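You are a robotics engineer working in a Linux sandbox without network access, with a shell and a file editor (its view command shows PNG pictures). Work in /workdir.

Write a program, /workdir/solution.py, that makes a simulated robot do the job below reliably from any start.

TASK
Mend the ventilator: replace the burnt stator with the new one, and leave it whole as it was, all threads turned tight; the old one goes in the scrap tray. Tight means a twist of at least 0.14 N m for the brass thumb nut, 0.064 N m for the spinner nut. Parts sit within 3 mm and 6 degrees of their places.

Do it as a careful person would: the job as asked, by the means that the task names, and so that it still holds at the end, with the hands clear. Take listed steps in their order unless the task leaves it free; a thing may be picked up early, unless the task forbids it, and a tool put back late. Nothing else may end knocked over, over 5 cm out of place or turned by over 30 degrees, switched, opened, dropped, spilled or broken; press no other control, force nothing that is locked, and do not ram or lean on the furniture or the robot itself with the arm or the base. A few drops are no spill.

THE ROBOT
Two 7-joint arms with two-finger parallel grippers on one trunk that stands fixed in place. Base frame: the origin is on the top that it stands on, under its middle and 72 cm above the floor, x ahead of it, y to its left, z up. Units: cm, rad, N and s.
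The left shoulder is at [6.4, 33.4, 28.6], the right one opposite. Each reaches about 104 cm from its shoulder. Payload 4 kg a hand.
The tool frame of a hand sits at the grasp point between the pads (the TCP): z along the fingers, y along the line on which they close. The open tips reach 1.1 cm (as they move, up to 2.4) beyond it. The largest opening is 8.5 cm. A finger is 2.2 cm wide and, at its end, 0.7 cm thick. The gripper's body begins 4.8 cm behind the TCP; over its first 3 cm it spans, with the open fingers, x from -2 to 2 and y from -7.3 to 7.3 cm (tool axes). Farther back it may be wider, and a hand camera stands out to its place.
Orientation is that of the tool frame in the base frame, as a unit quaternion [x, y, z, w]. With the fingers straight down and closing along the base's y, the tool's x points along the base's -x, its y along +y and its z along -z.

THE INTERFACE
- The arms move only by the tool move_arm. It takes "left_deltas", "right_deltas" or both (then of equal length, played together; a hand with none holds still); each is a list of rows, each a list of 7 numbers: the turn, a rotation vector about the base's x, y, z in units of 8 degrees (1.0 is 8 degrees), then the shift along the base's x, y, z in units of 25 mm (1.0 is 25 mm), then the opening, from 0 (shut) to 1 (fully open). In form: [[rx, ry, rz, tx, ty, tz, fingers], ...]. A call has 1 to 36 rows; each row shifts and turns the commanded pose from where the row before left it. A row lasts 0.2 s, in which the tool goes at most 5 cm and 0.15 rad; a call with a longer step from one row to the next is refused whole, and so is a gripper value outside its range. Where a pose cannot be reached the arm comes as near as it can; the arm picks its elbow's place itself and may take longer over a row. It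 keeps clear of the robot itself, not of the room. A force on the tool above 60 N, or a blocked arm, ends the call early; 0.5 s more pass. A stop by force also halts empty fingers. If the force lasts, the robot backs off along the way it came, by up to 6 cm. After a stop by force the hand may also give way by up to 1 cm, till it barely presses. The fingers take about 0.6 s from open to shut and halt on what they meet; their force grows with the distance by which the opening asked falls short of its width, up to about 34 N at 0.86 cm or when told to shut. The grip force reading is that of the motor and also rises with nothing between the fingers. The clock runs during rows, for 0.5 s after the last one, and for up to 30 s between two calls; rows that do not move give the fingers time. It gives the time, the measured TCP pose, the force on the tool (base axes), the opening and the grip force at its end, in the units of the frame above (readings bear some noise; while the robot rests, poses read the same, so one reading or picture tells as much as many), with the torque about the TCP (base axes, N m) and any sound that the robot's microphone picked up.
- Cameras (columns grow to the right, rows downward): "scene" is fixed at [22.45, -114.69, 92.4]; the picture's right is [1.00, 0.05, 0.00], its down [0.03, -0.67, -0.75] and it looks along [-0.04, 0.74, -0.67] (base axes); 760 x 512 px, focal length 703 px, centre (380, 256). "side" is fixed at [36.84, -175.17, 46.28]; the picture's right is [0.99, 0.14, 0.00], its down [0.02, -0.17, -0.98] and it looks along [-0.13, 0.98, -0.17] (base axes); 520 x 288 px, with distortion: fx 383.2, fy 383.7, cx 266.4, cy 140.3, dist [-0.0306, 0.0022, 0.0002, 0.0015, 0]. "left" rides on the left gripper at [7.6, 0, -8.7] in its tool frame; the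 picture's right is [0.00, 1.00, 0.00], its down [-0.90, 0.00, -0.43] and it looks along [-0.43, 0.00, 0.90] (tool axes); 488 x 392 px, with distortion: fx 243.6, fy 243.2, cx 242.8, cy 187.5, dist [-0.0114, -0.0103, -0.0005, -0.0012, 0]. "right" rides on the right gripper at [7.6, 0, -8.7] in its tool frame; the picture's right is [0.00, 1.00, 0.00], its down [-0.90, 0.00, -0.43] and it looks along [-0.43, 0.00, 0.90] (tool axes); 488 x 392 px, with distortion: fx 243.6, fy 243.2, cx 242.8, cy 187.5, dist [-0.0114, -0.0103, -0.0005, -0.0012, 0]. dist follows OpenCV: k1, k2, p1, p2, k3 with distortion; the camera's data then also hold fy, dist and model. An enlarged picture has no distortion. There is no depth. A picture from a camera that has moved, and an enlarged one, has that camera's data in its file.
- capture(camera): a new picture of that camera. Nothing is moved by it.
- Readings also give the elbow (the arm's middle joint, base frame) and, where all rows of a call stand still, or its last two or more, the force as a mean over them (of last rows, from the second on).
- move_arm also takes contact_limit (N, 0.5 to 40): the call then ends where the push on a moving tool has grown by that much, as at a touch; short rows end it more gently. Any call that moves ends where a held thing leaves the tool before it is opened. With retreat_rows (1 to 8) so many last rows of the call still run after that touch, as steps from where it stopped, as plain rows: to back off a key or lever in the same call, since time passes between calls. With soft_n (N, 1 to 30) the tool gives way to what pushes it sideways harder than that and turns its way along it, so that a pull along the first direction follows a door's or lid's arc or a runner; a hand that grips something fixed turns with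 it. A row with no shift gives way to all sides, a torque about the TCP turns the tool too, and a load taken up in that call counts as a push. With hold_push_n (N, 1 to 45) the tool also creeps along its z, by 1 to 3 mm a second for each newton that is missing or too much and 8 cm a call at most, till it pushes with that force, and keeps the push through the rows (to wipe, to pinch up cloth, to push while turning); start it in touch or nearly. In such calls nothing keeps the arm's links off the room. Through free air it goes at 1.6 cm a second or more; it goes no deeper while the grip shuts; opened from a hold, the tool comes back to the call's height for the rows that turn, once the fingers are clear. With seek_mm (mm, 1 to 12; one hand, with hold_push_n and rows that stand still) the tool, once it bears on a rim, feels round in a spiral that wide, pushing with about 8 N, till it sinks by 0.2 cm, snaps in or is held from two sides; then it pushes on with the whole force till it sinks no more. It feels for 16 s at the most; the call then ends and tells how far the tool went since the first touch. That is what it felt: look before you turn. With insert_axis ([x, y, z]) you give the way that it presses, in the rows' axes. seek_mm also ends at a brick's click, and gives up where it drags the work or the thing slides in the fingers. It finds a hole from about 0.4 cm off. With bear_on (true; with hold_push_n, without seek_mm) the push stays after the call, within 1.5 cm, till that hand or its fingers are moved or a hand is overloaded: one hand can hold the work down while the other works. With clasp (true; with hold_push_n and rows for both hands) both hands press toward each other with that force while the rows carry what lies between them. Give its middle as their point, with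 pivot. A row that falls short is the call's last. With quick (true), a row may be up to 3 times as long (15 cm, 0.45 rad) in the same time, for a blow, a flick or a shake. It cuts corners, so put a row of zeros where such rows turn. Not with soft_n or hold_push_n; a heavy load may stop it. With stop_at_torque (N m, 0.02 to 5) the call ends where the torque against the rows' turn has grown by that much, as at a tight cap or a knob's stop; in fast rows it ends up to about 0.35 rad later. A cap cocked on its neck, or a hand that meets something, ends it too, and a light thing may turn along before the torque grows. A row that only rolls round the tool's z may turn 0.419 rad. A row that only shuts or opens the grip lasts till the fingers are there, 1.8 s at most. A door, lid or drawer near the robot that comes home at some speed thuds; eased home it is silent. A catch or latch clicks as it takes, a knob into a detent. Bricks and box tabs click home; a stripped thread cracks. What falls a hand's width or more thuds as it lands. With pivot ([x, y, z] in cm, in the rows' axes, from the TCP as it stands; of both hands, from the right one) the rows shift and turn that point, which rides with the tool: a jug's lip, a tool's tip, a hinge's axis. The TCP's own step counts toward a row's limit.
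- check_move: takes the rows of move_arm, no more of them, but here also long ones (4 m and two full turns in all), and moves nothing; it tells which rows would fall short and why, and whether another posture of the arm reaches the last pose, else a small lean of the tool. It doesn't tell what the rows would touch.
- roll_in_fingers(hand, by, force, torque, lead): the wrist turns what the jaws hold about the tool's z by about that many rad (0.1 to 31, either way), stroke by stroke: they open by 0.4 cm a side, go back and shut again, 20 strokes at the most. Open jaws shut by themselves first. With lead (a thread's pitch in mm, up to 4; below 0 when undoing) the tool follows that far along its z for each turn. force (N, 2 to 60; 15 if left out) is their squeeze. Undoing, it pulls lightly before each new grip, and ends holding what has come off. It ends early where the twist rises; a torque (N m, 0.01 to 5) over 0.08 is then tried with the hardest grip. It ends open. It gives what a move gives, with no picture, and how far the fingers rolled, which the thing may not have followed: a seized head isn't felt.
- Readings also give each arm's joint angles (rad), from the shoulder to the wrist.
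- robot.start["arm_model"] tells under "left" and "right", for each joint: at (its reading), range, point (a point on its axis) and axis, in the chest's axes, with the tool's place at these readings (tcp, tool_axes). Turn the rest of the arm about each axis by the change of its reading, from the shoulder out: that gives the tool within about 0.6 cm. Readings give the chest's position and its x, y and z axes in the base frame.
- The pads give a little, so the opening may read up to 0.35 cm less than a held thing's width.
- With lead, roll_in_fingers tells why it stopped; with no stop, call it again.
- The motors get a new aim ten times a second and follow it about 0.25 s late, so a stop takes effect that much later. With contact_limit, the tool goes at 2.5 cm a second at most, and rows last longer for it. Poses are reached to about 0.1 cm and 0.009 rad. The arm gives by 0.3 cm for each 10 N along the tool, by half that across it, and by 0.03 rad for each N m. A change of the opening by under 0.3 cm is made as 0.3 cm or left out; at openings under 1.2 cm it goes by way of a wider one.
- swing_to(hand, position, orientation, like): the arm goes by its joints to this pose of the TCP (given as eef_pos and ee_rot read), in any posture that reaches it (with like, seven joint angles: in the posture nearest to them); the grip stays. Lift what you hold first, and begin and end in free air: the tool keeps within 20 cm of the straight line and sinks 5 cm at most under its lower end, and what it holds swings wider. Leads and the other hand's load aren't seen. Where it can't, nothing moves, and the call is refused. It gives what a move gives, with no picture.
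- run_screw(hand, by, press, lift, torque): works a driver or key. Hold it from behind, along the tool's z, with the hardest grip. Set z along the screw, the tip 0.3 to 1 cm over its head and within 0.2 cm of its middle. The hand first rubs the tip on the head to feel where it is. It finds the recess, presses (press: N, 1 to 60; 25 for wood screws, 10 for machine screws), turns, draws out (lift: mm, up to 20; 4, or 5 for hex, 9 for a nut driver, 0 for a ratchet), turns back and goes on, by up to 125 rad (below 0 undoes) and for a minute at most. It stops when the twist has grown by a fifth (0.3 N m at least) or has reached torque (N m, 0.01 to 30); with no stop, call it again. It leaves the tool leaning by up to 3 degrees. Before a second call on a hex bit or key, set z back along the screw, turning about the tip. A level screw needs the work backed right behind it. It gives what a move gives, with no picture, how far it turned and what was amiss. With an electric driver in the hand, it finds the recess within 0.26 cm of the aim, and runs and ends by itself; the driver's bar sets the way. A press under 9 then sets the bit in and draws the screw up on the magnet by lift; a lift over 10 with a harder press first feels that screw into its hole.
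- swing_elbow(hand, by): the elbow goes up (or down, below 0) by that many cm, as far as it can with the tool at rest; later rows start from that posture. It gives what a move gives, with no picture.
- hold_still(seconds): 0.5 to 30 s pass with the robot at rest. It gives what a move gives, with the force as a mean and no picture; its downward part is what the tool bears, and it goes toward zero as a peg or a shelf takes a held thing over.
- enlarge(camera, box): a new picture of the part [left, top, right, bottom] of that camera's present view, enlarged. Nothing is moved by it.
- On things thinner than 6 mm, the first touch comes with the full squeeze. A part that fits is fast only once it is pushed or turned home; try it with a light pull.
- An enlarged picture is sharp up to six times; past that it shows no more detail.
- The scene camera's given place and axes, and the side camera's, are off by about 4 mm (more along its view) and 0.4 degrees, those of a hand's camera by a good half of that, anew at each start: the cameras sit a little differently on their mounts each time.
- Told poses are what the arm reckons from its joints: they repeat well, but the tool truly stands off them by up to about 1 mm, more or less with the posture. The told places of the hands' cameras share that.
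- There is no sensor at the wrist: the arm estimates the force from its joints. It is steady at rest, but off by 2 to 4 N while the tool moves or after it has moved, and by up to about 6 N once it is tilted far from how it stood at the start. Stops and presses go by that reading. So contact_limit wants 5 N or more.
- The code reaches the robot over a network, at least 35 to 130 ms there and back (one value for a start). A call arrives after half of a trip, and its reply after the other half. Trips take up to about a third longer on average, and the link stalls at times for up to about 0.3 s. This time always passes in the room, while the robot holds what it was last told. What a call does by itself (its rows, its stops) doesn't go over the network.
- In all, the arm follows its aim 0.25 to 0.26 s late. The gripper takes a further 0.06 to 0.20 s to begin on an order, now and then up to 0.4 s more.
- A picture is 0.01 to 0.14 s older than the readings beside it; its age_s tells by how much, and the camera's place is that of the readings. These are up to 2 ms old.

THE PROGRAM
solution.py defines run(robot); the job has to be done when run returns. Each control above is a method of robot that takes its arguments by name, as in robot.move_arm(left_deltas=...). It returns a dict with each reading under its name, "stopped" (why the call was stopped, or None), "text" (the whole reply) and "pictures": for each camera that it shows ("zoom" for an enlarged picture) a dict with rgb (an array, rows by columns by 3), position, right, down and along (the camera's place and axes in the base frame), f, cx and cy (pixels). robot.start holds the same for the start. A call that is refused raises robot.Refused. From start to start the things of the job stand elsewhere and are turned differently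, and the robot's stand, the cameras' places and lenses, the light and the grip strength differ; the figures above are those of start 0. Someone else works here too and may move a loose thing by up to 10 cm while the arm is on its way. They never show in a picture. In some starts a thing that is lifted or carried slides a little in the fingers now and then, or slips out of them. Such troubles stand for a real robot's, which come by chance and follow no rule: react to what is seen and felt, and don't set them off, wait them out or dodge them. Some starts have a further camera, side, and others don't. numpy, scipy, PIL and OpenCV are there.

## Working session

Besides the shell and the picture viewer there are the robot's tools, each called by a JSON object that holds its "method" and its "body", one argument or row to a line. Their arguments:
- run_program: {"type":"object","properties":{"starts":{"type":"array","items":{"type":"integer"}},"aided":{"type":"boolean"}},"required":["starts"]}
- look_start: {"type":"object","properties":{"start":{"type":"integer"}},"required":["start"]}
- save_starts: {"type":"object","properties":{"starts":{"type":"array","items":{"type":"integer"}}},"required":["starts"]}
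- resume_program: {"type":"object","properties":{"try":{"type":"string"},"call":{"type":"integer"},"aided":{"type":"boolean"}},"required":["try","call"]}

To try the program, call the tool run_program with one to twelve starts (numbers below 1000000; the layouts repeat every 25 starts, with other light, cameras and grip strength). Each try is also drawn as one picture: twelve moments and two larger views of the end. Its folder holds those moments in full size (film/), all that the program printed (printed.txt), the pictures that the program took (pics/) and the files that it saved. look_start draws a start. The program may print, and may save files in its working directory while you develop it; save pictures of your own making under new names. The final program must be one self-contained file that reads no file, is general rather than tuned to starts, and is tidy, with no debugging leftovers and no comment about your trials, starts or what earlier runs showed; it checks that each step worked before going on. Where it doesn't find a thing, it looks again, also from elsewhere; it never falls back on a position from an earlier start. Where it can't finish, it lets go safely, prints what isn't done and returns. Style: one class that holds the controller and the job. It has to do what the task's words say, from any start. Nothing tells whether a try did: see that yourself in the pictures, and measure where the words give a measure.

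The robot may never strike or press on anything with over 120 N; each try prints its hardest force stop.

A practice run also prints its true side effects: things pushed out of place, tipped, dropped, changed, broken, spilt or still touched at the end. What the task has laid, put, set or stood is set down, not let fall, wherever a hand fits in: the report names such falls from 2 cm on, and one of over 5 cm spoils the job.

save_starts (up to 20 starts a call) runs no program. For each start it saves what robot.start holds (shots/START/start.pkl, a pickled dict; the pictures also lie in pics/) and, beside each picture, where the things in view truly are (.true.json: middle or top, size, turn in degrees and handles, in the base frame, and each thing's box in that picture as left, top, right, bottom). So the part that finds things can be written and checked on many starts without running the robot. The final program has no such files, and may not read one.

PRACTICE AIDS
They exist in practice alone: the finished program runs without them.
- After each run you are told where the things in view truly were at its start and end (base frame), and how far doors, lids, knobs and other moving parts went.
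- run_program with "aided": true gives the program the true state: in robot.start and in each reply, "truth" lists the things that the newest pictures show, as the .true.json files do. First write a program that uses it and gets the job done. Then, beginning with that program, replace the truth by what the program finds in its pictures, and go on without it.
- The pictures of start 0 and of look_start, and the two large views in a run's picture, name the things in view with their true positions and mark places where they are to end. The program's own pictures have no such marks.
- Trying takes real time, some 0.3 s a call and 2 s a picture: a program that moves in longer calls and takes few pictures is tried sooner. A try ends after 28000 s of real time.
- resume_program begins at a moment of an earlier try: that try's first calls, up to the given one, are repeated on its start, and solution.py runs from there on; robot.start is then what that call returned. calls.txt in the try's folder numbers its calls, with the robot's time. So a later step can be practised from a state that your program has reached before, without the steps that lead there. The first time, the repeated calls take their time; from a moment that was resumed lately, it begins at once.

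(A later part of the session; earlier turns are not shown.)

```bash
cd /workdir && cat src/30_move.py
```

```text
    # ------------------------------------------------------------------ motion

    @staticmethod
    def between(start, end, stride=4.0, sweep=8.4):
        """Evenly spaced poses on the straight way from one pose to another, without the first."""
        shift = end[0] - start[0]
        twist = Rotation.from_matrix(end[1] @ start[1].T).as_rotvec()
        count = int(max(1, np.ceil(np.linalg.norm(shift) / stride),
                        np.ceil(np.degrees(np.linalg.norm(twist)) / sweep)))
        return [(start[0] + shift * part, Rotation.from_rotvec(twist * part).as_matrix() @ start[1])
                for part in np.arange(1, count + 1) / count]

    def rows(self, hand, steps):
        """(place, turn, gap) steps as the argument that move_arm takes."""
        rows, (place, turn) = [], self.arm[hand].aim
        for new_place, new_turn, gap in steps:
            twist = Rotation.from_matrix(new_turn @ turn.T).as_rotvec(degrees=True)
            rows.append(np.r_[twist / 8, (new_place - place) / 2.5, np.clip(gap / self.FULL_GAP, 0, 1)].round(7).tolist())
            place, turn = new_place, new_turn
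        return {hand + "_deltas": rows}

    def play(self, hand, steps, **options):
        """Run (place, turn, gap) steps. Returns whether all of them were done."""
        arm = self.arm[hand]
        for first in range(0, len(steps), 36):
            start, chunk = arm.aim, steps[first:first + 36]
            self.now = self.robot.move_arm(**self.rows(hand, chunk), **options)
            arm.aim, arm.gap = chunk[-1][:2], chunk[-1][2]
            cut_short = bool(self.now["stopped"]) or "out of reach" in self.now["text"]
            if cut_short:
                arm.aim = self.stopped_at(hand, start[0], arm.aim[0])
            self.check_hold(hand)
            if cut_short:
                return False
        return True

    def stopped_at(self, hand, start, end):
        """The commanded pose after a call that ended early: on its line, as far as the tool got."""
        place, turn = self.pose(hand)
        way = (end - start) / max(np.linalg.norm(end - start), 1e-9)
        on_line = start + way * ((place - start) @ way)
        aimed = self.arm[hand].aim[1]
        if np.linalg.norm(on_line - place) > 0.3 or Rotation.from_matrix(aimed @ turn.T).magnitude() > 0.03:
            return place, turn
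        return on_line, aimed

    def check_hold(self, hand):
        """Raise Slipped when the fingers have closed on the place where the part was."""
        held = self.arm[hand].held
        if held and self.now[hand + "_finger_gap"] < self.part(held.name).width - 0.7:
            self.release(hand)
            raise self.Slipped(held.name)

    def release(self, hand):
        """Book the held part as standing where the hand has it now."""
        arm = self.arm[hand]
        place, turn = self.compose(self.pose(hand), arm.held.pose)
        self.things[arm.held.name] = place, self.spin(self.yaw((place, turn)))
        arm.held = None

    def glide(self, hand, *poses, gap=None, stride=4.0, **options):
        """Straight moves through these poses."""
        arm = self.arm[hand]
        gap = arm.gap if gap is None else gap
        steps, start = [], arm.aim
        for end in poses:
            steps += [(*pose, gap) for pose in self.between(start, end, stride)]
            start = end
        return self.play(hand, steps, **options)

    def shift(self, hand, by, **options):
        place, turn = self.arm[hand].aim
        return self.glide(hand, (place + by, turn), **options)

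    def settle(self, hand, pose):
        """Creep onto a pose until the readings agree with it."""
        for _ in range(3):
            error = pose[0] - self.pose(hand)[0]
            if np.linalg.norm(error[:2]) < 0.045 or np.linalg.norm(error) > 0.4:
                break
            self.shift(hand, 0.8 * error)

    def grip(self, hand, gap):
        """Drive the fingers to an opening and return the opening that they reach."""
        self.play(hand, [(*self.arm[hand].aim, gap)])
        return self.now[hand + "_finger_gap"]

    def sweep(self, hand, start, end):
        """The postures on the way from one to another when all joints turn evenly."""
        fine = np.linspace(start, end, 12)
        length = np.linalg.norm(np.diff(self.chain(hand, fine)[0], axis=0), axis=1).sum()
        return np.linspace(start, end, 2 + int(max(length / 2.0, np.abs(end - start).max() / 0.12)))

    def waypoints(self, hand, goal):
        """The present and the goal's posture, then postures above and beside both and out in the open."""
        arm = self.arm[hand]
        ends = [self.solve(hand, arm.aim[0][None], arm.aim[1][None], self.joints(hand)[None])[0],
                self.postures(hand, goal[0][None], goal[1][None])[0]]
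        nodes = list(ends)
        shifts = np.array([(0, 0, 5), (0, 0, 10), (0, 0, 17), (6, 0, 8), (12, 0, 16),
                           (3, 7, 10), (3, -7, 10), (14, 10, 18), (14, -10, 18)])
        hubs = np.array(list(product((28, 42), np.arange(-15, 60, 18) * arm.side, (32,))))
        for (place, turn), q in zip((arm.aim, goal), ends):
            near = self.solve(hand, place + shifts, np.tile(turn, (len(shifts), 1, 1)), np.tile(q, (len(shifts), 1)))
            far = self.postures(hand, hubs, np.tile(turn, (len(hubs), 1, 1)))
            nodes += [found[reached & (self.spare(hand, found) > 0.15)] for found, reached in (near, far)]
        return np.vstack(nodes)

    def route(self, hand, goal, gap, failed):
        """The legs, as postures, of the shortest clear way to a pose; none where there is no way."""
        nodes = self.waypoints(hand, goal)
        room = self.clearance(hand, nodes, gap)
        usable = (room > 0.5) | (np.arange(len(nodes)) < 2)
        nodes, room = nodes[usable], room[usable]
        places = self.chain(hand, nodes)[0]
        cost = 6.0 + np.linalg.norm(places[:, None] - places, axis=2) + 8 * np.abs(nodes[:, None] - nodes).max(2)
        for leg in failed:
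            cost[np.ix_(*(np.abs(nodes - end).max(1) < 0.35 for end in leg[[0, -1]]))] = 0.0
        legs = {}
        while room[1] > -0.4:
            before = dijkstra(cost, indices=0, return_predecessors=True)[1]
            if before[1] < 0:
                break
            stops = [1]
            while stops[0]:
                stops.insert(0, before[stops[0]])
            pairs = list(zip(stops, stops[1:]))
            for a, b in (pair for pair in pairs if pair not in legs):
                leg = self.sweep(hand, nodes[a], nodes[b])
                ramp = 0.1 * np.arange(len(leg)) - 0.3
                needed = np.minimum(1.3, np.minimum(room[a] + ramp, room[b] + ramp[::-1]))
                if (self.clearance(hand, leg, gap) < needed).any():
                    cost[a, b] = 0.0
                    break
                legs[a, b] = leg
            else:
                return [legs[pair] for pair in pairs]
        return []

    def follow(self, hand, leg, gap, goal=None):
        """Lead the tool along the poses of these postures, in stretches that keep the elbow up."""
        poses = list(zip(*self.chain(hand, leg[1:])[:2]))
        poses = (poses[:-1] + [goal or poses[-1]])[::-1][::1 if self.arm[hand].held else 2][::-1]
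        count = min(len(poses), 1 + int(max(np.ptp(leg[:, 0]) / 0.9, len(poses) / 36)))
        for stretch in np.array_split(np.arange(len(poses)), count):
            stretch = [poses[index] for index in stretch]
            if not (self.reaches(hand, stretch) and self.glide(hand, *stretch, gap=gap, stride=4.9)):
                return False
            self.raise_elbow(hand)
        return True

    def reaches(self, hand, poses):
        """Ask the robot whether straight moves through these poses are within its reach."""
        steps = [(*pose, self.arm[hand].gap) for pose in poses]
        return "fall short" not in self.robot.check_move(**self.rows(hand, steps))["text"]

    def travel(self, hand, goal, gap=None):
        """Go through free air to a pose, in the posture that suits it."""
        arm, failed = self.arm[hand], []
        gap = arm.gap if gap is None else gap
        self.raise_elbow(hand)
        for attempt in range(7):
            legs = self.route(hand, goal, self.now[hand + "_finger_gap"] if arm.held else gap, failed)
            for leg in legs:
                if not self.follow(hand, leg, gap, goal if leg is legs[-1] else None):
                    failed.append(leg)
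                    break
            else:
                if legs:
                    return
            if (attempt == 3 or not legs) and not self.unwind(hand):
                break
        arm.barred.append(goal)
        raise self.Blocked("the %s arm has no clear way" % hand)

    def unwind(self, hand):
        """Get out of an awkward posture by a swing in the open. Returns whether the posture changed."""
        arm = self.arm[hand]
        if np.abs(self.postures(hand, arm.aim[0][None], arm.aim[1][None])[0] - self.joints(hand)).max() < 0.6:
            return False
        place, turn = arm.aim
        ways = [(np.r_[place[:2], max(place[2], 32.0)], turn), (np.array([max(place[0], 40.0), place[1], 34.0]), turn)]
        if not (self.reaches(hand, ways) and self.glide(hand, *ways)):
            return False
        like = self.postures(hand, ways[1][0][None], turn[None])[0][0]
        try:
            self.now = self.robot.swing_to(hand=hand, position=ways[1][0].tolist(), like=like.tolist(),
                                           orientation=Rotation.from_matrix(turn).as_quat().tolist())
        except self.robot.Refused:
            return False
        arm.aim = self.pose(hand)
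        self.check_hold(hand)
        return True

    def raise_elbow(self, hand):
        """Bring the elbow back up when it has wandered sideways."""
        if abs(np.sin(self.joints(hand)[1:3]).prod()) > 0.14:
            self.now = self.robot.swing_elbow(hand=hand, by=25.0)
            self.check_hold(hand)

    def rest(self, hand):
        """Take an empty hand out to its side, clear of the bench and of the other arm."""
        arm = self.arm[hand]
        if np.linalg.norm(arm.aim[0] - arm.home[0]) > 1.0:
            self.travel(hand, arm.home, self.FULL_GAP)
```

```bash
cd /workdir && cat src/40_see.py src/50_survey.py
```

```text
    # ------------------------------------------------------------------ pictures

    def view(self, picture, hand=None, mount=None):
        """A picture with its camera, corrected for how a hand's camera sits on its mount."""
        axes = Rotation.from_matrix(np.stack([picture["right"], picture["down"], picture["along"]], 1)).as_matrix()
        if mount is None:
            mount = self.arm[hand].mount if hand else np.zeros(6)
        return SimpleNamespace(
            picture=picture, hand=hand, rgb=picture["rgb"], eye=picture["position"] + axes @ mount[:3],
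            axes=axes @ Rotation.from_rotvec(mount[3:], degrees=True).as_matrix(),
            f=np.array([picture["f"], picture.get("fy", picture["f"])]),
            centre=np.array([picture["cx"], picture["cy"]]) - 0.5, dist=picture.get("dist"))

    @staticmethod
    def distort(view, flat):
        if view.dist is None:
            return flat
        k1, k2, p1, p2, k3 = view.dist
        x, y = np.moveaxis(np.clip(flat, -1.5, 1.5), -1, 0)
        r2 = x * x + y * y
        scale = 1 + r2 * (k1 + r2 * (k2 + r2 * k3))
        return np.stack([x * scale + 2 * p1 * x * y + p2 * (r2 + 2 * x * x),
                         y * scale + 2 * p2 * x * y + p1 * (r2 + 2 * y * y)], -1)

    @classmethod
    def project(cls, view, points):
        local = (np.asarray(points, float) - view.eye) @ view.axes
        return view.centre + view.f * cls.distort(view, local[..., :2] / np.maximum(local[..., 2:], 1e-3))

    @classmethod
    def land(cls, view, pixels, height):
        """Where the rays through these pixels meet the level plane at a height."""
        flat = seen = (pixels - view.centre) / view.f
        for _ in range(5):
            flat = flat + seen - cls.distort(view, flat)
        rays = np.concatenate([flat, np.ones_like(flat[..., :1])], -1) @ view.axes.T
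        return view.eye + rays * (height - view.eye[2]) / rays[..., 2:]

    @staticmethod
    def sample(image, pixels):
        """Values of an image at a two-dimensional array of pixels; zero outside it."""
        pixels = np.clip(pixels, -9, 9999).astype(np.float32)
        return cv2.remap(image, pixels[..., 0], pixels[..., 1], cv2.INTER_LINEAR)

    @staticmethod
    def grid(low, high, step, height=0.0):
        x, y = np.meshgrid(*(np.arange(a, b, step) for a, b in zip(low[:2], high[:2])), indexing="ij")
        return np.stack([x, y, np.full_like(x, height, dtype=float)], -1)

    def pause(self, hand):
        """Let the arm come to rest."""
        self.now = self.robot.hold_still(seconds=0.5)
        self.check_hold(hand)

    def snap(self, hand):
        self.pause(hand)
        return self.view(self.robot.capture(camera=hand)["pictures"][hand], hand)

    def zoom(self, hand, middle, radius):
        """An enlarged picture of what lies within a radius of a point."""
        self.pause(hand)
        start = self.robot.start
        lens = self.view(start["pictures"][hand], hand)
        then = np.array(start[hand + "_eef_pos"]), Rotation.from_quat(start[hand + "_ee_rot"]).as_matrix()
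        point = self.compose(then, self.compose(self.invert(self.pose(hand)), (middle, np.eye(3))))[0]
        size = np.array(lens.rgb.shape[1::-1])
        half = size * np.clip(radius * lens.f[0] / np.linalg.norm(point - lens.eye) / size[1], 1 / 12, 1 / 2)
        pixel = np.clip(self.project(lens, point), half, size - half)
        box = np.r_[pixel - half, pixel + half].round().astype(int).tolist()
        return self.view(self.robot.enlarge(camera=hand, box=box)["pictures"]["zoom"], hand)

    @staticmethod
    def tints(view):
        """Per pixel: log ratios red over green and green over blue, and log brightness."""
        light = np.log(cv2.GaussianBlur(view.rgb.astype(np.float32), (0, 0), 1.0) + 8)
        return light[..., 0] - light[..., 1], light[..., 1] - light[..., 2], light.mean(2)

    def bench_mask(self, view):
        """The pixels that show the bare, yellow bench."""
        red, yellow, _ = self.tints(view)
        likely = (yellow > 0.38) & (red > -0.02) & (red < 0.32)
        if likely.mean() < 0.02:
            return np.zeros(red.shape, np.float32)
        near = (np.abs(red - np.median(red[likely])) < 0.065) & (np.abs(yellow - np.median(yellow[likely])) < 0.17)
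        return ndimage.binary_opening(ndimage.binary_closing(near, iterations=2), iterations=2).astype(np.float32)

    def calibrate(self, hand, views):
        """Find the camera's true seat on the hand: all its pictures must agree on the bench's grain."""
        step = 0.14
        ground = self.grid(self.BENCH_LOW, self.BENCH_HIGH, step)
        plans, matches = [], []
        for view in views:
            pixels, light = self.project(view, ground), self.tints(view)[2]
            bare = self.sample(self.bench_mask(view), pixels) > 0.99
            flat = self.sample(light, pixels)
            grain = np.clip(128 + 600 * (flat - cv2.GaussianBlur(flat, (0, 0), 5)), 0, 255).astype(np.uint8)
            close = np.linalg.norm(ground - view.eye, axis=2) < 1.5 * view.eye[2]
            plans.append((view, grain, ndimage.binary_erosion(bare & close, iterations=12)))
        for (one, grain, bare), (two, other_grain, other_bare) in combinations(plans, 2):
            marks = cv2.goodFeaturesToTrack(grain, 120, 0.03, 10, mask=(bare & other_bare).astype(np.uint8), blockSize=9)
            if marks is None:
                continue
            moved, _, _ = cv2.calcOpticalFlowPyrLK(grain, other_grain, marks, None, winSize=(19, 19), maxLevel=1)
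            back, _, _ = cv2.calcOpticalFlowPyrLK(other_grain, grain, moved, None, winSize=(19, 19), maxLevel=1)
            good = np.linalg.norm(back - marks, axis=2)[:, 0] < 0.4
            spots = [ground[0, 0] + np.c_[found[good, 0, ::-1] * step, np.zeros(good.sum())] for found in (marks, moved)]
            matches.append([(view.picture, self.project(view, spot)) for view, spot in zip((one, two), spots)])

        def misfit(mount):
            ends = [[self.land(self.view(picture, mount=mount), pixels, 0.0) for picture, pixels in pair] for pair in matches]
            return np.concatenate([((a - b)[:, :2] / 0.05).ravel() for a, b in ends] + [mount / 0.3])

        mount = self.arm[hand].mount
        for scale in (6.0, 1.0):
            mount = least_squares(misfit, mount, loss="cauchy", f_scale=scale).x
        self.arm[hand].mount = mount
        return int((np.abs(misfit(mount)[:-6]) < 2).sum() / 2)

    # ------------------------------------------------------------------ finding things

    def lookouts(self, hand, place, height, count):
        """Reachable poses that look down on a place from different sides, in the order of the wrist's turn."""
        for lean in (0, -25, 25):
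            yaws = np.arange(0, 360, 20.0)
            turns = self.tool(yaws, lean)
            places = np.r_[place[:2], 0.0] - height * turns[:, :, 2]
            usable = self.ease(hand, places, turns, self.FULL_GAP) > -3.0
            if usable.sum() >= 3:
                order = np.argsort(self.postures(hand, places[usable], turns[usable])[0][:, 6])
                picks = order[np.unique(np.linspace(0, len(order) - 1, count).round().astype(int))]
                return list(zip(places[usable][picks], turns[usable][picks]))
        return []

    def look(self, hand, poses):
        """Pictures from those of the poses that the hand can get to."""
        self.rest(self.other(hand))
        views = []
        for pose in poses:
            try:
                self.travel(hand, pose, self.FULL_GAP)
            except self.Blocked:
                continue
            views.append(self.snap(hand))
        return views

    def overlook(self, hand):
        """Pictures of this hand's half of the bench."""
        side = self.arm[hand].side
        return self.look(hand, [(np.array([x, y * side, 36.0]), self.tool(yaw * side, lean))
                                for x, y, yaw, lean in ((24, 52, 75, -20), (34, 42, 20, 0), (26, 16, -25, 0), (22, -8, -50, -15))])

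    def chart(self, views):
        """Note the bare bench; whatever else stands on it and is not known becomes an obstacle."""
        for view in views:
            close = np.linalg.norm(self.cells - view.eye, axis=2) < 2.0 * view.eye[2]
            self.bare |= close & (self.sample(self.bench_mask(view), self.project(view, self.cells)) > 0.99)
        self.columns = np.zeros((0, 4))
        self.bounds = np.percentile(self.cells[self.bare][:, 1], (0.5, 99.5)) + [-25.0, 25.0]
        known = self.distances(self.cells.reshape(-1, 3)).reshape(self.bare.shape) < 2.0
        bench = ndimage.binary_closing(self.bare | known, iterations=2) | self.bare
        depth = ndimage.distance_transform_edt(~bench) * self.CELL
        behind = np.maximum.accumulate(self.bare[::-1], axis=0)[::-1]
        solid = (behind & (depth > 0.9) & (depth < 12))[::5, ::5]
        self.columns = np.c_[self.cells[::5, ::5][solid][:, :2], np.full(solid.sum(), 1.8),
                             np.minimum(30.0, 4.0 + 2.5 * depth[::5, ::5][solid])]

    def distances(self, places, skip=()):
        """How far these places lie from the nearest thing that stands on the bench."""
        columns = np.vstack([self.obstacles(skip), np.r_[self.MAST[0, :2], 8.0, 0.0]])
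        return np.concatenate([(np.linalg.norm(chunk[:, None, :2] - columns[:, :2], axis=2) - columns[:, 2]).min(1)
                               for chunk in np.array_split(places, 1 + len(places) // 3000)])

    def clearing(self, hand):
        """A place with much bare bench round it, over which the hand can turn freely."""
        share = ndimage.uniform_filter(self.bare.astype(float), 41)[::8, ::8].ravel()
        places, yaws = self.cells[::8, ::8].reshape(-1, 3)[share > 0.45], np.arange(0, 360, 60.0)
        ease = self.ease(hand, np.repeat(places + 14.0 * self.UP, len(yaws), axis=0),
                         self.tool(np.tile(yaws, len(places))), self.FULL_GAP)
        free = (ease.reshape(len(places), -1) > -2.0).mean(1)
        return places[np.argmax(free + share[share > 0.45] - np.linalg.norm(places - self.things["base"][0], axis=1) / 120)]

    def survey(self):
        """Look the bench over, calibrate the hands' cameras and find the ventilator, the new stator and the tray."""
        for hand in sorted(self.HANDS, key=lambda hand: -abs(self.arm[hand].aim[0][1])):
            self.raise_elbow(hand)
            self.rest(hand)
        views = {hand: self.overlook(hand) for hand in self.HANDS}
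        self.place_fan(self.find_fan(sum(views.values(), [])))
        fan = self.things["base"][0]
        self.helper, self.worker = sorted(self.HANDS, key=lambda hand: np.linalg.norm(self.arm[hand].points[0] - fan))
        views[self.worker] += self.look(self.worker, self.lookouts(self.worker, fan, 28.0, 4))
        self.locate("tray", sum(views.values(), []))
        self.locate("new stator", sum(views.values(), []))
        self.chart(sum(views.values(), []))
        for hand in (self.helper, self.worker):
            views[hand] += self.look(hand, self.lookouts(hand, self.clearing(hand), 14.0, 3))
            if self.calibrate(hand, views[hand]) < 40:
                raise RuntimeError("the %s hand's camera shows too little of the bench" % hand)
            views[hand] = [self.view(view.picture, hand) for view in views[hand]]
        self.place_fan(self.measure_fan(views[self.worker]))
        self.bare[:] = False
        self.chart(sum(views.values(), []))

    def search(self, name):
        """Look for a thing that is not where it was expected: round about there, then everywhere."""
        place = self.things[name][0]
        for hand in (self.worker, self.helper):
            if self.locate(name, self.look(hand, self.lookouts(hand, place, 24.0, 2))):
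                return
        for hand in (self.worker, self.helper):
            if self.locate(name, self.overlook(hand)):
                return
        raise RuntimeError("the %s is nowhere to be seen" % name)

    def recover(self, name):
        """Draw the hands back from a part that has slipped, and find it."""
        self.things[name][0][2] = 0.0
        for hand, arm in self.arm.items():
            if arm.aim[0][2] < 24.0:
                self.shift(hand, 5.0 * self.UP, stride=1.5)
        self.search(name)

    def place_fan(self, poses):
        """Book the ventilator's parts as built in, given the poses of its base and its impeller."""
        base, impeller = poses
        self.things.update(base=base, rotor=base)
        for name in ("burnt stator", "new stator", "shell", *self.STUDS, "collar", "impeller", "spinner"):
            offset = self.STUDS.get(name, np.zeros(3))
            self.seats[name] = self.compose(base, (offset + self.UP * self.part(name).seat, self.spin(self.bearing(offset))))
        self.seats["impeller"] = self.seats["impeller"][0], impeller[1]
        self.built = set(self.seats) - {"new stator"}
        self.things.update({name: (self.seats[name][0].copy(), self.seats[name][1]) for name in self.built})
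```

```bash
cd /workdir && cat src/60_handle.py
```

```text
    # ------------------------------------------------------------------ choosing grips and places

    def motor(self):
        """The names of all that is on the base now."""
        return {"base", "rotor"} | self.built

    def opening(self, name):
        return min(self.FULL_GAP, self.part(name).width + 1.4)

    def grip_pose(self, name, place, yaw, lean):
        """The tool pose that grips an upright part at a place; arrays of places and yaws give arrays."""
        part, turn, slant = self.part(name), self.tool(yaw, lean), np.radians(abs(lean))
        beyond = (part.hold - part.floor - 1.1 * np.sin(slant)) / np.cos(slant)
        return place + self.UP * part.hold + turn[..., 2] * (beyond - self.tip(part.width)), turn

    def backed(self, pose):
        """The pose from which the camera shows what lies between the fingers at the given one."""
        return pose[0] + 7.0 * self.UP - 4.0 * pose[1][..., 2], pose[1]

    def grip_ease(self, name, hand, lean, places, yaws, at_motor=False):
        """The ease of each grip, with its approach."""
        pose = self.grip_pose(name, np.broadcast_to(places, (len(yaws), 3)), yaws, lean)
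        skip = {name} | (self.motor() if at_motor else set())
        ease = self.ease(hand, *pose, self.opening(name), skip)
        lift = self.CLEAR - self.part(name).seat if at_motor else 4.5
        for others in (self.backed(pose)[0], pose[0] + lift * self.UP):
            usable = np.isfinite(ease)
            ease[usable] = np.minimum(ease[usable], self.ease(hand, others[usable], pose[1][usable], self.opening(name), skip))
        if at_motor:
            twist = yaws - self.yaw(self.seats[name])
            if self.kind(name) == "nut":
                ease[np.abs(self.wrap(twist, 180)) > 16] = -np.inf
            elif name == "shell":
                ease -= np.abs(self.wrap(twist - 45, 180)) / 15
        return ease

    def grips(self, name, hand, lean):
        """The tool yaws with which this hand could take the part where it is, and their ease."""
        yaws = self.yaw(self.things[name]) + np.arange(0, 360, {"stator": 90.0, "shell": 15.0}.get(self.kind(name), 30.0))
        ease = self.grip_ease(name, hand, lean, self.things[name][0], yaws, name in self.built)
        return yaws[np.isfinite(ease)], ease[np.isfinite(ease)]

    def ways(self, name, at_motor=True):
        """Hands and leans for handling a part, the preferred ones first."""
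        hands = (self.helper, self.worker) if self.kind(name) == "stator" else (self.worker, self.helper)
        leans = self.part(name).leans + (() if at_motor else (0, -22, 20, -47, 35))
        return [(hand, lean) for lean in dict.fromkeys(leans) for hand in hands]

    def spots(self, name):
        """Free places on the bench for a part, the best first."""
        edge = ndimage.distance_transform_edt(ndimage.binary_closing(self.bare, iterations=3)) * self.CELL
        front = self.cells[self.bare][:, 0].max() - self.cells[..., 0]
        usable = (edge > 1.5) & (front > 2.2 + self.part(name).width / 2)
        places, front = self.cells[::3, ::3][usable[::3, ::3]], front[::3, ::3][usable[::3, ::3]]
        spare = self.distances(places, {name}) - self.part(name).radius
        if "new stator" in set(self.things) - self.built - {name}:
            spare = np.minimum(spare, np.linalg.norm(places - self.things["new stator"][0], axis=1) - 7.0 - self.part(name).radius)
        cost = (0.1 * np.linalg.norm(places - self.things["base"][0], axis=1)
                + 0.7 * np.maximum(4.0 - spare, 0) + 0.25 * np.maximum(9.0 - front, 0))
        order = np.argsort(cost)
        return places[order][spare[order] > 0.8]

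    def landing(self, name, hand, lean, from_yaw, onward=None):
        """The best free place and tool yaw for setting a part down, or None; onward rates them further."""
        spots = self.spots(name)
        for least, chunk in product((-2.5, -5.0), np.array_split(spots, 1 + len(spots) // 12)):
            places, yaws = np.repeat(chunk, 12, axis=0), np.tile(from_yaw + np.arange(-180, 180, 30.0), len(chunk))
            ease = self.grip_ease(name, hand, lean, places, yaws) - np.abs(yaws - from_yaw) / 150
            usable = np.flatnonzero(ease > least)
            if onward and len(usable):
                usable = usable[onward(places[usable], yaws[usable])]
            if len(usable):
                best = usable[np.argmax(ease[usable])]
                return places[best], yaws[best]
        return None

    def plan_parking(self, name, onward=None):
        """A grip, as hand, lean and yaw, and a place with a yaw for moving a part to the bench."""
        for hand, lean in self.ways(name, name in self.built):
            yaws, ease = self.grips(name, hand, lean)
            landing = self.landing(name, hand, lean, yaws[np.argmax(ease)], onward) if len(yaws) else None
            if landing:
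                return (hand, lean, yaws[np.argmax(ease)]), landing
        raise RuntimeError("no hand can move the %s to a free place" % name)

    def plan_carry(self, name, goal, ways, at_motor):
        """A grip, and the goal with a tool yaw, for carrying a part to a pose; None if there is none."""
        turns = self.yaw(goal) - self.yaw(self.things[name]) + np.arange(0, 360, self.part(name).period)
        for hand, lean in ways:
            yaws, ease = self.grips(name, hand, lean)
            if len(yaws):
                ends = yaws[:, None] + turns
                distinct, index = np.unique(np.round(ends % 360, 3), return_inverse=True)
                ease = (ease[:, None] - np.abs(self.wrap(turns)) / 150
                        + self.grip_ease(name, hand, lean, goal[0], distinct, at_motor)[index.reshape(ends.shape)])
                best = np.unravel_index(np.argmax(ease), ease.shape)
                if np.isfinite(ease[best]):
                    return (hand, lean, yaws[best[0]]), (goal[0], ends[best])
        return None

    def onward(self, name):
        """A test of places and yaws on the bench: can a grip that suits the motor take the part from there?"""
        turns = np.arange(0, 360, 90.0)
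        ways = [way for way in self.ways(name)
                if np.isfinite(self.grip_ease(name, *way, self.seats[name][0], self.yaw(self.seats[name]) + turns, True)).any()]
        return lambda places, yaws: np.any([self.grip_ease(name, *way, places, yaws + turn) > -2.5
                                            for way in ways for turn in turns], axis=0)

    # ------------------------------------------------------------------ handling parts

    def reach_for(self, name, hand, lean, yaw):
        """Look at a part and put the open fingers round it. Returns False when it has to be planned anew."""
        self.rest(self.other(hand))
        expected = self.things[name]
        self.travel(hand, self.backed(self.grip_pose(name, expected[0], yaw, lean)), self.opening(name))
        if not self.inspect(hand, name):
            self.search(name)
            return False
        turned = self.wrap(self.yaw(self.things[name]) - self.yaw(expected))
        if np.linalg.norm(self.things[name][0] - expected[0]) > 0.9 or abs(turned) > 8:
            return False
        pose, start = self.grip_pose(name, self.things[name][0], yaw + turned, lean), self.arm[hand].aim
        back = self.backed(pose)[0] - pose[0]
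        near = pose[0] + 0.6 * back, pose[1]
        if not self.reaches(hand, [near, pose]):
            self.arm[hand].barred.append(pose)
        elif self.glide(hand, near) and self.glide(hand, pose, stride=0.5, contact_limit=9):
            self.settle(hand, pose)
            return True
        self.glide(hand, start, stride=2.0)
        return False

    def take(self, name, hand, lean, yaw):
        """Grip a part and lift it clear. Returns whether the hand has it."""
        if not self.reach_for(name, hand, lean, yaw):
            return False
        arm, part = self.arm[hand], self.part(name)
        if abs(self.grip(hand, part.width - 1.2) - part.width + 0.05) > 0.25:
            self.grip(hand, self.opening(name))
            self.glide(hand, self.backed(arm.aim), stride=2.0)
            return False
        thing = self.things.pop(name)
        place, turn = self.compose(self.invert(self.pose(hand)), thing)
        arm.held = SimpleNamespace(name=name, lean=lean, pose=(place * [1, 0, 1], turn),
                                   twist=self.hand_yaw(hand) - self.yaw(thing))
        if name in self.built:
            self.built.remove(name)
            fit = self.STUD_TOP + 0.3 if self.kind(name) in ("stator", "nut") else self.SHAFT_TOP + 0.3
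            self.shift(hand, self.UP * (fit - thing[0][2]), stride=0.35)
            self.shift(hand, self.UP * (self.CLEAR - fit), stride=1.5)
        else:
            self.shift(hand, self.UP * 4.0, stride=1.0)
        return True

    def carrying(self, hand, place, yaw):
        """The tool pose that holds the part upright at a place, with about this tool yaw."""
        held = self.arm[hand].held
        return self.compose((place, self.spin(yaw - held.twist)), self.invert(held.pose))

    def held_height(self, hand):
        return self.compose(self.pose(hand), self.arm[hand].held.pose)[0][2]

    def let_go(self, hand):
        """Open the fingers round a part that stands, back away and return its name."""
        name = self.arm[hand].held.name
        self.release(hand)
        self.grip(hand, self.opening(name))
        self.glide(hand, self.backed(self.arm[hand].aim), stride=1.5)
        return name

    def set_down(self, hand, place, yaw):
        """Lower the held part onto a free place. Returns False, still holding it, if something is in the way."""
        self.travel(hand, self.carrying(hand, place + 4.5 * self.UP, yaw))
        for _ in range(2):
            self.glide(hand, self.carrying(hand, place - 0.5 * self.UP, yaw), stride=0.4, contact_limit=6)
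            if self.held_height(hand) < place[2] + 0.9:
                name = self.let_go(hand)
                self.things[name][0][2] = place[2]
                return True
            self.shift(hand, 0.5 * self.UP)
        self.shift(hand, 4.0 * self.UP, stride=1.5)
        return False

    def put_aside(self, hand, landing=None):
        """Stand the held part on the bench and see that it is there."""
        arm = self.arm[hand]
        name = arm.held.name
        for _ in range(4):
            landing = landing or self.landing(name, hand, arm.held.lean, self.hand_yaw(hand))
            if landing is None:
                break
            if self.set_down(hand, *landing):
                if not self.inspect(hand, name):
                    self.search(name)
                return
            self.columns = np.vstack([self.columns, (*landing[0][:2], 2.0 + self.part(name).radius, 4.5)])
            landing = None
        raise RuntimeError("there is no free place for the %s" % name)

    def insert(self, hand, yaw):
        """Lower the held part onto its seat, feeling round for the holes. Returns whether it went home."""
        arm = self.arm[hand]
        name, seat = arm.held.name, self.entry(arm.held.name)
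        self.travel(hand, self.carrying(hand, np.r_[seat[:2], self.CLEAR], yaw))
        if not self.inspect_held(hand):
            return False
        height = {"stator": self.STUD_TOP - 0.6, "nut": self.STUD_TOP + 0.4}.get(self.kind(name), self.SHAFT_TOP + 0.4)
        self.glide(hand, self.carrying(hand, np.r_[seat[:2], self.CLEAR], yaw), stride=1.0)
        for offset, turn in self.probes(name):
            pose = self.carrying(hand, np.r_[seat[:2], height] + offset, yaw + turn)
            self.glide(hand, pose, stride=1.0, contact_limit=12)
            self.settle(hand, pose)
            self.shift(hand, self.UP * (seat[2] - 0.35 - height), stride=0.3, contact_limit=6)
            if self.held_height(hand) < seat[2] + 0.22:
                self.built.add(self.let_go(hand))
                self.things[name][0][2] = seat[2]
                return True
            height = self.held_height(hand) + 0.35
            self.shift(hand, 0.35 * self.UP)
        self.shift(hand, self.UP * (self.CLEAR - height), stride=0.5)
        return False

    def entry(self, name):
        """Where a part comes to rest when it is lowered onto its seat; a nut rests on its thread's start."""
        thread = self.THREADS.get(self.kind(name))
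        return self.seats[name][0] + self.UP * (thread.turns * thread.pitch if thread else 0.0)

    def probes(self, name):
        """Small shifts and turns to try, one after the other, while a part does not go down."""
        turns = {"shell": (1.5, -1.5), "stator": (1.5, -1.5), "impeller": (15, -15, 35, -35)}.get(self.kind(name), ())
        ring = [(0.13 * self.heading(angle), 0.0) for angle in (0, 180, 60, 240, 120, 300)]
        return [(np.zeros(3), turn) for turn in (0.0, 0.0, *turns)] + ring
```

```bash
cd /workdir && cat src/70_job.py dev/aid.py dev/tap.py
```

```text
    # ------------------------------------------------------------------ threads

    def stroke(self, name):
        """The widest and easiest stroke with which the worker can turn a nut: its middle yaw, lean and rolls."""
        yaws = self.yaw(self.seats[name]) + np.arange(0, 360, 6.0)
        for half, lean in product(range(int(self.THREADS[self.kind(name)].sweep / 2), 23, -6), (0, 4, -4)):
            middles = self.grip_ease(name, self.worker, lean, self.things[name][0], yaws, True)
            if name != "spinner":
                middles[np.abs(self.wrap(yaws - yaws[0], 180)) + half > 49] = -np.inf
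            rolls = np.linspace(-half, half, 1 + int(np.ceil(half / 12)))
            for yaw in yaws[np.argsort(-middles)][:np.isfinite(middles).sum()]:
                stroke = SimpleNamespace(name=name, yaw=yaw, lean=lean, rolls=rolls)
                poses = self.on_nut(stroke, rolls)
                wrist = self.postures(self.worker, *poses)[0][:, 6]
                ease = self.ease(self.worker, *poses, self.part(name).width + 0.8, self.motor())
                if np.isfinite(ease).all() and np.abs(wrist).max() < 2.85 and np.ptp(wrist) < 3.0:
                    return stroke
        raise RuntimeError("no hand can turn the %s" % name)

    def on_nut(self, stroke, roll=0.0):
        """The tool pose on a nut at a point of a stroke; an array of rolls gives arrays."""
        place, turn = self.grip_pose(stroke.name, self.things[stroke.name][0], stroke.yaw, stroke.lean)
        return place + np.zeros(np.shape(roll) + (3,)), turn @ self.spin(-roll)

    def bar_blades(self, stroke):
        """Put the helper's shut fingers between two blades, so that the rotor cannot turn."""
        fan, hand = self.things["base"][0], self.helper
        turning = self.postures(self.worker, *self.on_nut(stroke, stroke.rolls))[0]
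        rival = self.spheres(self.worker, turning, self.opening("spinner"))
        poses = []
        for gap, skew, lean in product((0, 120, 240), (0, -15, 15, -30, 30), (50, 40, 60)):
            side = self.yaw(self.things["impeller"]) + self.BLADE_GAP + gap
            turn = self.tool(side + skew, lean)
            poses.append((fan + 7.2 * self.heading(side) + 10.3 * self.UP - self.tip(0) * turn[:, 2], turn, abs(skew) / 60))
        places, turns, skews = map(np.array, zip(*poses))
        ease = self.ease(hand, places, turns, 0.0, self.motor(), rival) - skews
        if not np.isfinite(ease).any():
            raise RuntimeError("no hand can hold the impeller")
        pose = places[np.argmax(ease)], turns[np.argmax(ease)]
        self.travel(hand, (pose[0] + 4.0 * self.UP - 4.0 * pose[1][:, 2], pose[1]), 0.0)
        if not self.glide(hand, pose, stride=0.5, contact_limit=9):
            self.free_blades()
            raise RuntimeError("the fingers did not get between the blades")

    def free_blades(self):
        self.shift(self.helper, 4.0 * self.UP - 4.0 * self.arm[self.helper].aim[1][:, 2], stride=1.0)
        self.rest(self.helper)

    def start_turning(self, name):
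        """Set the worker's open fingers round a nut on its thread. Returns the stroke, or None if the nut is gone."""
        for _ in range(4):
            stroke = self.stroke(name)
            if self.reach_for(name, self.worker, stroke.lean, stroke.yaw):
                if name == "spinner":
                    self.bar_blades(stroke)
                return stroke
            if name not in self.built:
                return None
        raise RuntimeError("the fingers did not get round the %s" % name)

    def stop_turning(self, stroke):
        """Take the hands off a nut."""
        if stroke.name == "spinner":
            self.free_blades()
        self.glide(self.worker, self.on_nut(stroke), gap=self.part(stroke.name).width + 0.8)
        self.glide(self.worker, self.backed(self.on_nut(stroke)), stride=1.5)

    def wind(self, stroke, turns, squeeze):
        """Turn a nut stroke by stroke, following its thread; turns above zero undo it."""
        name, rolls = stroke.name, stroke.rolls * np.sign(turns)
        width, place = self.part(name).width, self.things[name][0]
        rise = self.THREADS[self.kind(name)].pitch * (rolls[-1] - rolls[0]) / 360
        self.glide(self.worker, self.on_nut(stroke, rolls[0]), gap=width + 0.7)
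        steps = []
        for _ in range(int(np.ceil(abs(turns) * 360 / (np.ptp(rolls) - 3.0)))):
            steps += [(*self.on_nut(stroke, roll), width - squeeze) for roll in rolls]
            steps.append((*steps[-1][:2], width + 0.7))
            place[2] = np.clip(place[2] + rise, self.seats[name][0][2], self.entry(name)[2])
            steps += [(*self.on_nut(stroke, roll), width + 0.7) for roll in rolls[-2::-1]]
        if not self.play(self.worker, steps):
            raise RuntimeError("the hand was stopped while turning the %s" % name)

    def comes_off(self, stroke):
        """Try a nut with a light pull and leave it where it was."""
        hand, width = self.worker, self.part(stroke.name).width
        self.glide(hand, self.on_nut(stroke), gap=width + 0.7)
        self.grip(hand, width - 1.0)
        free = self.shift(hand, 0.6 * self.UP, stride=0.1, contact_limit=6)
        self.glide(hand, self.on_nut(stroke), stride=0.2)
        self.grip(hand, width + 0.7)
        return free

    def undo(self, name):
        """Unscrew a nut and stand it on the bench."""
        stroke = self.start_turning(name)
        for turns in (self.THREADS[self.kind(name)].turns + 0.3, 0.7, 1.5, 3.0):
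            self.wind(stroke, turns, 0.6)
            if self.comes_off(stroke):
                self.stop_turning(stroke)
                return self.park(name)
        raise RuntimeError("the %s does not come off" % name)

    def tighten(self, stroke):
        """Run a nut down and turn it until the twist has risen. Returns whether it is tight."""
        hand, name, thread = self.worker, stroke.name, self.THREADS[self.kind(stroke.name)]
        self.wind(stroke, 0.5 - thread.turns if name == "spinner" else -thread.turns, 0.4)
        for _ in range(8):
            self.glide(hand, self.on_nut(stroke, stroke.rolls[-1] - 3.0), gap=self.part(name).width + 0.7)
            self.now = self.robot.roll_in_fingers(hand=hand, by=float(np.radians(min(86.0, np.ptp(stroke.rolls) - 6.0))),
                                                  force=15.0, torque=thread.twist)
            self.arm[hand].aim, self.arm[hand].gap = self.pose(hand), self.now[hand + "_finger_gap"]
            if "torque asked for" in (self.now["stopped"] or ""):
                self.things[name][0][2] = self.seats[name][0][2]
                return not self.comes_off(stroke)
        return False

    def screw_on(self, name):
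        """Put a nut on its thread and tighten it."""
        for _ in range(3):
            self.install(name)
            stroke = self.start_turning(name)
            if stroke is None:
                continue
            tight = self.tighten(stroke)
            self.stop_turning(stroke)
            if tight:
                return
            self.things[name][0][2] = self.entry(name)[2]
            self.undo(name)
        raise RuntimeError("the %s does not get tight" % name)

    # ------------------------------------------------------------------ the job

    def attempts(self, name, step):
        """Repeat a step with a part until it reports success; a part that slips is looked for again."""
        for _ in range(10):
            try:
                if step():
                    return
            except self.Slipped:
                self.recover(name)
            except self.Blocked:
                for hand in self.HANDS:
                    if self.arm[hand].held:
                        self.put_aside(hand)
        raise RuntimeError("handling the %s failed again and again" % name)

    def park(self, name):
        """Take a part off the motor and stand it on the bench."""
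        def step():
            if name in self.built:
                grip, landing = self.plan_parking(name)
                if self.take(name, *grip):
                    self.put_aside(grip[0], landing)
            return name not in self.built
        self.things.pop("room for the " + name, None)
        self.attempts(name, step)

    def scrap(self, name):
        """Stand a part in the tray."""
        def step():
            if self.in_tray(name):
                return True
            place, turn = self.things["tray"]
            goal = (place + self.UP * self.TRAY_FLOOR, turn)
            plan = self.plan_carry(name, goal, self.ways(name, name in self.built), False)
            grip, landing = plan or self.plan_parking(name)
            if self.take(name, *grip):
                if not (plan and self.lay_in_tray(grip[0], landing[1])):
                    self.put_aside(grip[0], None if plan else landing)
            return False
        self.attempts(name, step)

    def lay_in_tray(self, hand, yaw):
        """Check where the tray is now and lower the held part into it. Returns whether it was let go."""
        name, before = self.arm[hand].held.name, self.things["tray"]
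        self.travel(hand, self.backed(self.carrying(hand, before[0] + 4.0 * self.UP, yaw)))
        if not self.inspect_tray(hand):
            return False
        tray = self.things["tray"]
        place, yaw = tray[0] + self.UP * self.TRAY_FLOOR, yaw + self.wrap(self.yaw(tray) - self.yaw(before), 90)
        if not np.isfinite(self.grip_ease(name, hand, self.arm[hand].held.lean, place, np.array([yaw]))[0]):
            return False
        if not self.set_down(hand, place, yaw):
            return False
        if not (self.inspect(hand, name) and self.inspect_tray(hand)):
            self.search(name)
        return True

    def in_tray(self, name):
        return np.abs(self.compose(self.invert(self.things["tray"]), self.things[name])[0]).max() < 2.8

    def install(self, name):
        """Fetch a part from the bench and seat it on the motor."""
        def step():
            if name in self.built:
                return True
            plan = self.plan_carry(name, self.seats[name], self.ways(name), True)
            if plan is None:
                grip, landing = self.plan_parking(name, self.onward(name))
                if self.take(name, *grip):
                    self.put_aside(grip[0], landing)
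                return False
            (hand, lean, yaw), (place, end_yaw) = plan
            self.rest(self.other(hand))
            self.travel(hand, self.backed(self.grip_pose(name, place, end_yaw, lean)), self.opening(name))
            self.inspect_seat(hand, name)
            if self.take(name, hand, lean, yaw):
                twist = self.arm[hand].held.twist
                seat_yaw = end_yaw - twist + self.wrap(self.yaw(self.seats[name]) - end_yaw + twist, self.part(name).period)
                if not self.insert(hand, seat_yaw + twist):
                    self.put_aside(hand)
                elif not self.inspect(hand, name):
                    self.search(name)
            return False
        self.attempts(name, step)

    def mend(self):
        """The whole job, step by step."""
        self.survey()
        for name in ("impeller", "shell"):
            self.things["room for the " + name] = self.plan_parking(name)[1][0], np.eye(3)
        self.undo("spinner")
        self.park("impeller")
        self.park("collar")
        for name in self.STUDS:
            self.undo(name)
        self.park("shell")
        self.scrap("burnt stator")
        self.install("new stator")
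        self.install("shell")
        for name in reversed(self.STUDS):
            self.screw_on(name)
        self.install("collar")
        self.install("impeller")
        self.screw_on("spinner")
        for hand in self.HANDS:
            self.rest(hand)

    def give_up(self, reason):
        """Set down what is held, take the hands away and say what is left to do."""
        for hand, arm in self.arm.items():
            try:
                if arm.held:
                    self.put_aside(hand)
                if arm.aim[0][2] < 24.0:
                    self.grip(hand, min(self.FULL_GAP, self.now[hand + "_finger_gap"] + 1.0))
                    self.shift(hand, 8.0 * self.UP, stride=1.0, contact_limit=15)
                self.rest(hand)
            except (RuntimeError, self.Blocked, self.Slipped, self.robot.Refused):
                print("The %s hand could not be taken clear." % hand)
        print("The ventilator is not mended: %s." % reason)


def run(robot):
    mender = Mender(robot)
    try:
        mender.mend()
    except (RuntimeError, Mender.Blocked, Mender.Slipped, robot.Refused) as trouble:
        mender.give_up(trouble)
class Aided(Watched):
    def find_fan(s,views):
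        c=s.true_pose('burnt stator')[0]*[1,1,0]; return (c,np.eye(3)),(c,s.true_pose('impeller')[1])
    def measure_fan(s,views):
        s.robot.say('mounts',{h:a.mount.round(2).tolist() for h,a in s.arm.items()}); return s.find_fan(views)
    def adopt(s,name,t):
        old=s.things.get(name); p,R=t[:2]
        if s.kind(name)!='tray':
            on=np.linalg.norm((p-s.seats[name][0])[:2])<0.5 and p[2]>1
            (s.built.add if on else s.built.discard)(name)
            if old is not None:
                R=s.spin(s.yaw(old)+s.wrap(s.yaw(t)-s.yaw(old),s.part(name).period)) if s.part(name).period>30 else old[1]
        s.things[name]=(p,R)
    def locate(s,name,views):
        if name in s.things: s.robot.capture(camera='scene')
        t=s.true_pose(name,s.things[name][0] if name in s.things else None)
        s.robot.say('   locate',name,brief(t[2])); s.adopt(name,t); return True
    def inspect(s,h,name):
        p=s.things[name][0]; part=s.part(name)
        v=s.zoom(h,p+s.UP*part.height/2,part.radius+1.6 if name!='impeller' else 11); s.keep('inspect',name,v)
        t=s.true_pose(name,p,True)
        s.robot.say('   inspect',name,p.round(2),t and brief(t[2]))
        if name=='impeller': s.keep('hub',name,s.zoom(h,p+s.UP*3.0,3.6))
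        if not t or np.linalg.norm(t[0]-p)>2 or t[2]['tilt']>8: return False
        s.adopt(name,t); return True
    def inspect_held(s,h):
        held=s.arm[h].held; name=held.name; part=s.part(name); p,R=s.compose(s.pose(h),held.pose)
        v=s.zoom(h,p+s.UP*part.height*0.7,min(part.radius,4.9 if name!='impeller' else 2.2)+1.0); s.keep('held',name,v)
        t=s.true_pose(name,p,True); s.robot.say('   held',name,p.round(2),round(s.yaw((p,R))),t and brief(t[2]))
        if t and t[2]['tilt']>3: return False
        if t and np.linalg.norm(t[0]-p)>0.12: held.pose=s.compose(s.invert(s.pose(h)),(t[0],R))
        return True
    def inspect_seat(s,h,name):
        k=s.kind(name); p=s.seats[name][0].copy(); p[2]=8.8 if k=='nut' else 10.5 if k in('stator','shell') else 13
        s.keep('seat',name,s.zoom(h,p,6.0 if k in('stator','shell') else 2.2))
        s.robot.say('   seat',name,[brief(t) for t in s.robot.truth if 'rear' in t['name'] or 'rotor' in t['name']])
        t=s.true_pose('rear',None,True)
        if t:
            off=s.STUDS.get(name,np.zeros(3)); s.seats[name][0][:2]=(t[0]+t[1]@off)[:2]
            if k in('stator','shell'): s.seats[name]=(s.seats[name][0],t[1])
        t=s.true_pose('rotor',None,True)
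        if name=='impeller' and t: s.seats[name]=(s.seats[name][0],t[1])
        return True
    def inspect_tray(s,h):
        s.keep('tray','tray',s.zoom(h,s.things['tray'][0],11)); t=s.true_pose('tray',None,True); s.robot.say('   tray',t and brief(t[2]))
        if t: s.things['tray']=t[:2]
        return True
    def stop_turning(s,stroke):
        super().stop_turning(stroke)
        if stroke.name=='spinner':
            s.snap(s.worker); s.robot.say([brief(t) for t in s.robot.truth if 'imp' in t['name'] or 'rotor' in t['name'] or 'spin' in t['name']])
            s.things['impeller']=(s.things['impeller'][0],s.true_pose('impeller')[1])
    def mend(s):
        super().mend(); s.robot.capture(camera='scene')
def run(robot): practise(Aided,robot)


# ---------------------------------------------------------------- practice only
import pickle, traceback
NAMES={'spinner':'spinner nut','impeller':'fan impeller','collar':'dust collar','nut':'brass thumb nut','shell':'front motor shell','tray':'scrap tray','rotor':'cage rotor','rear':'rear motor shell'}
class Tap:
    def __init__(s,robot):
        s.r=robot; s.start=robot.start; s.Refused=robot.Refused; s.n=0; s.f=open('log.txt','w'); s.truth=s.start.get('truth',[]); s.known={}; s.note(s.truth); s.t=0
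    def note(s,truth):
        for n in {t['name'] for t in truth}: s.known[n]=[t for t in truth if t['name']==n]
    def say(s,*a):
        print('[%d %.0fs]'%(s.n,s.t),*a); print('#',*a,file=s.f,flush=True)
    def __getattr__(s,fn):
        def call(**k):
            s.n+=1
            try: r=getattr(s.r,fn)(**k)
            except s.Refused as e:
                s.say('REFUSED',fn,str(e)[:200]); raise
            if 'truth' in r: s.truth=r['truth']; s.note(s.truth)
            s.t=r.get('time',s.t)
            h=k.get('hand') or ('left' if 'left_deltas' in k else 'right' if 'right_deltas' in k else None)
            opts={a:(len(b) if 'deltas' in a else b) for a,b in k.items() if a not in('like','orientation')}
            extra=[l[:220] for l in r['text'].split('\n') if l and not l.startswith(('left_','right_','chest','time','every row')) and 'joints allow' not in l]
            line='%d %.1f %s %s'%(s.n,s.t,fn,opts)
            if h and h+'_eef_pos' in r:
                R=Rotation.from_quat(r[h+'_ee_rot']).as_matrix()
                line+=' p%s yaw%.0f F%s T%s gap%.2f q%s'%(r[h+'_eef_pos'],Mender.yaw((0,R))+180,r[h+'_force'],r[h+'_wrist_torque'],r[h+'_finger_gap'],np.round(r[h+'_joint angles'],2).tolist())
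            print(line,extra or '',file=s.f,flush=True)
            if fn in('move_arm','swing_to','hold_still') and any(('as was asked' not in e and 'mean' not in e and 'elbow' not in e) for e in extra): s.say('   !',fn,extra)
            return r
        return call
def brief(t): return '%s %s y%.0f t%s'%(t['name'][:9],t.get('centre',t.get('top')),t['yaw'],t.get('tilt'))
class Watched(Mender):
    records=[]
    def keep(s,fn,name,view,**more):
        if view is None: return
        pic=dict(view.picture); pic['rgb']=cv2.imencode('.png',pic['rgb'])[1]
        h=view.hand; held=s.arm[h].held
        s.records.append(dict(fn=fn,name=name,hand=h,picture=pic,mount=s.arm[h].mount.copy(),tool=s.pose(h),gap=s.now[h+'_finger_gap'],call=s.robot.n,truth=s.robot.truth,
            things={n:(p.copy(),t.copy()) for n,(p,t) in s.things.items()},seats={n:(p.copy(),t.copy()) for n,(p,t) in s.seats.items()},built=set(s.built),held=held and dict(vars(held)),**more))
    def snap(s,h):
        v=super().snap(h); s.keep('snap',None,v); return v
    def true_pose(s,name,near=None,fresh=False):
        key=NAMES.get(s.kind(name),name); ts=[t for t in s.robot.truth if t['name']==key] if fresh else s.robot.known.get(key,[])
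        out=[]
        for t in ts:
            yaw=t['yaw']-90; k=s.kind(name)
            if k=='tray':
                c=np.array(t.get('centre',t.get('top')),float); c[2]=0; out.append((c,s.spin(s.wrap(yaw,90)),t)); continue
            c=np.array(t['centre'],float); c[2]=t['foot_top_z'][0]
            if k=='impeller': c=c-s.spin(yaw)@[0.42,0.5,0]
            out.append((c,s.spin(yaw),t))
        if near is not None: out.sort(key=lambda o:np.linalg.norm(o[0]-near))
        return out[0] if out else None
def traced(cls,*names):
    for n in names:
        def wrapper(s,*a,_f=getattr(cls,n),_n=n,**k):
            def fmt(x): return np.round(x,2).tolist() if isinstance(x,(np.ndarray,float)) else tuple(map(fmt,x)) if isinstance(x,tuple) else (x.name,round(x.yaw),x.lean,round(np.ptp(x.rolls))) if isinstance(x,SimpleNamespace) else x
            s.robot.say(_n,*map(fmt,a)); r=_f(s,*a,**k)
            if r is False: s.robot.say('   ',_n,'-> False')
            return r
        setattr(cls,n,wrapper)
traced(Watched,'take','set_down','insert','wind','tighten','comes_off','search','recover','bar_blades','unwind')
def practise(cls,robot,job='mend'):
    tap=Tap(robot); m=cls(tap)
    try: getattr(m,job)(); tap.say('DONE')
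    except Exception as e:
        tap.say('FAILED',repr(e)); print(traceback.format_exc()[-1800:])
    finally:
        pickle.dump(m.records,open('records.pkl','wb')); pickle.dump(dict(bare=m.bare,columns=m.columns,things=m.things,bounds=m.bounds),open('chart.pkl','wb'))
```

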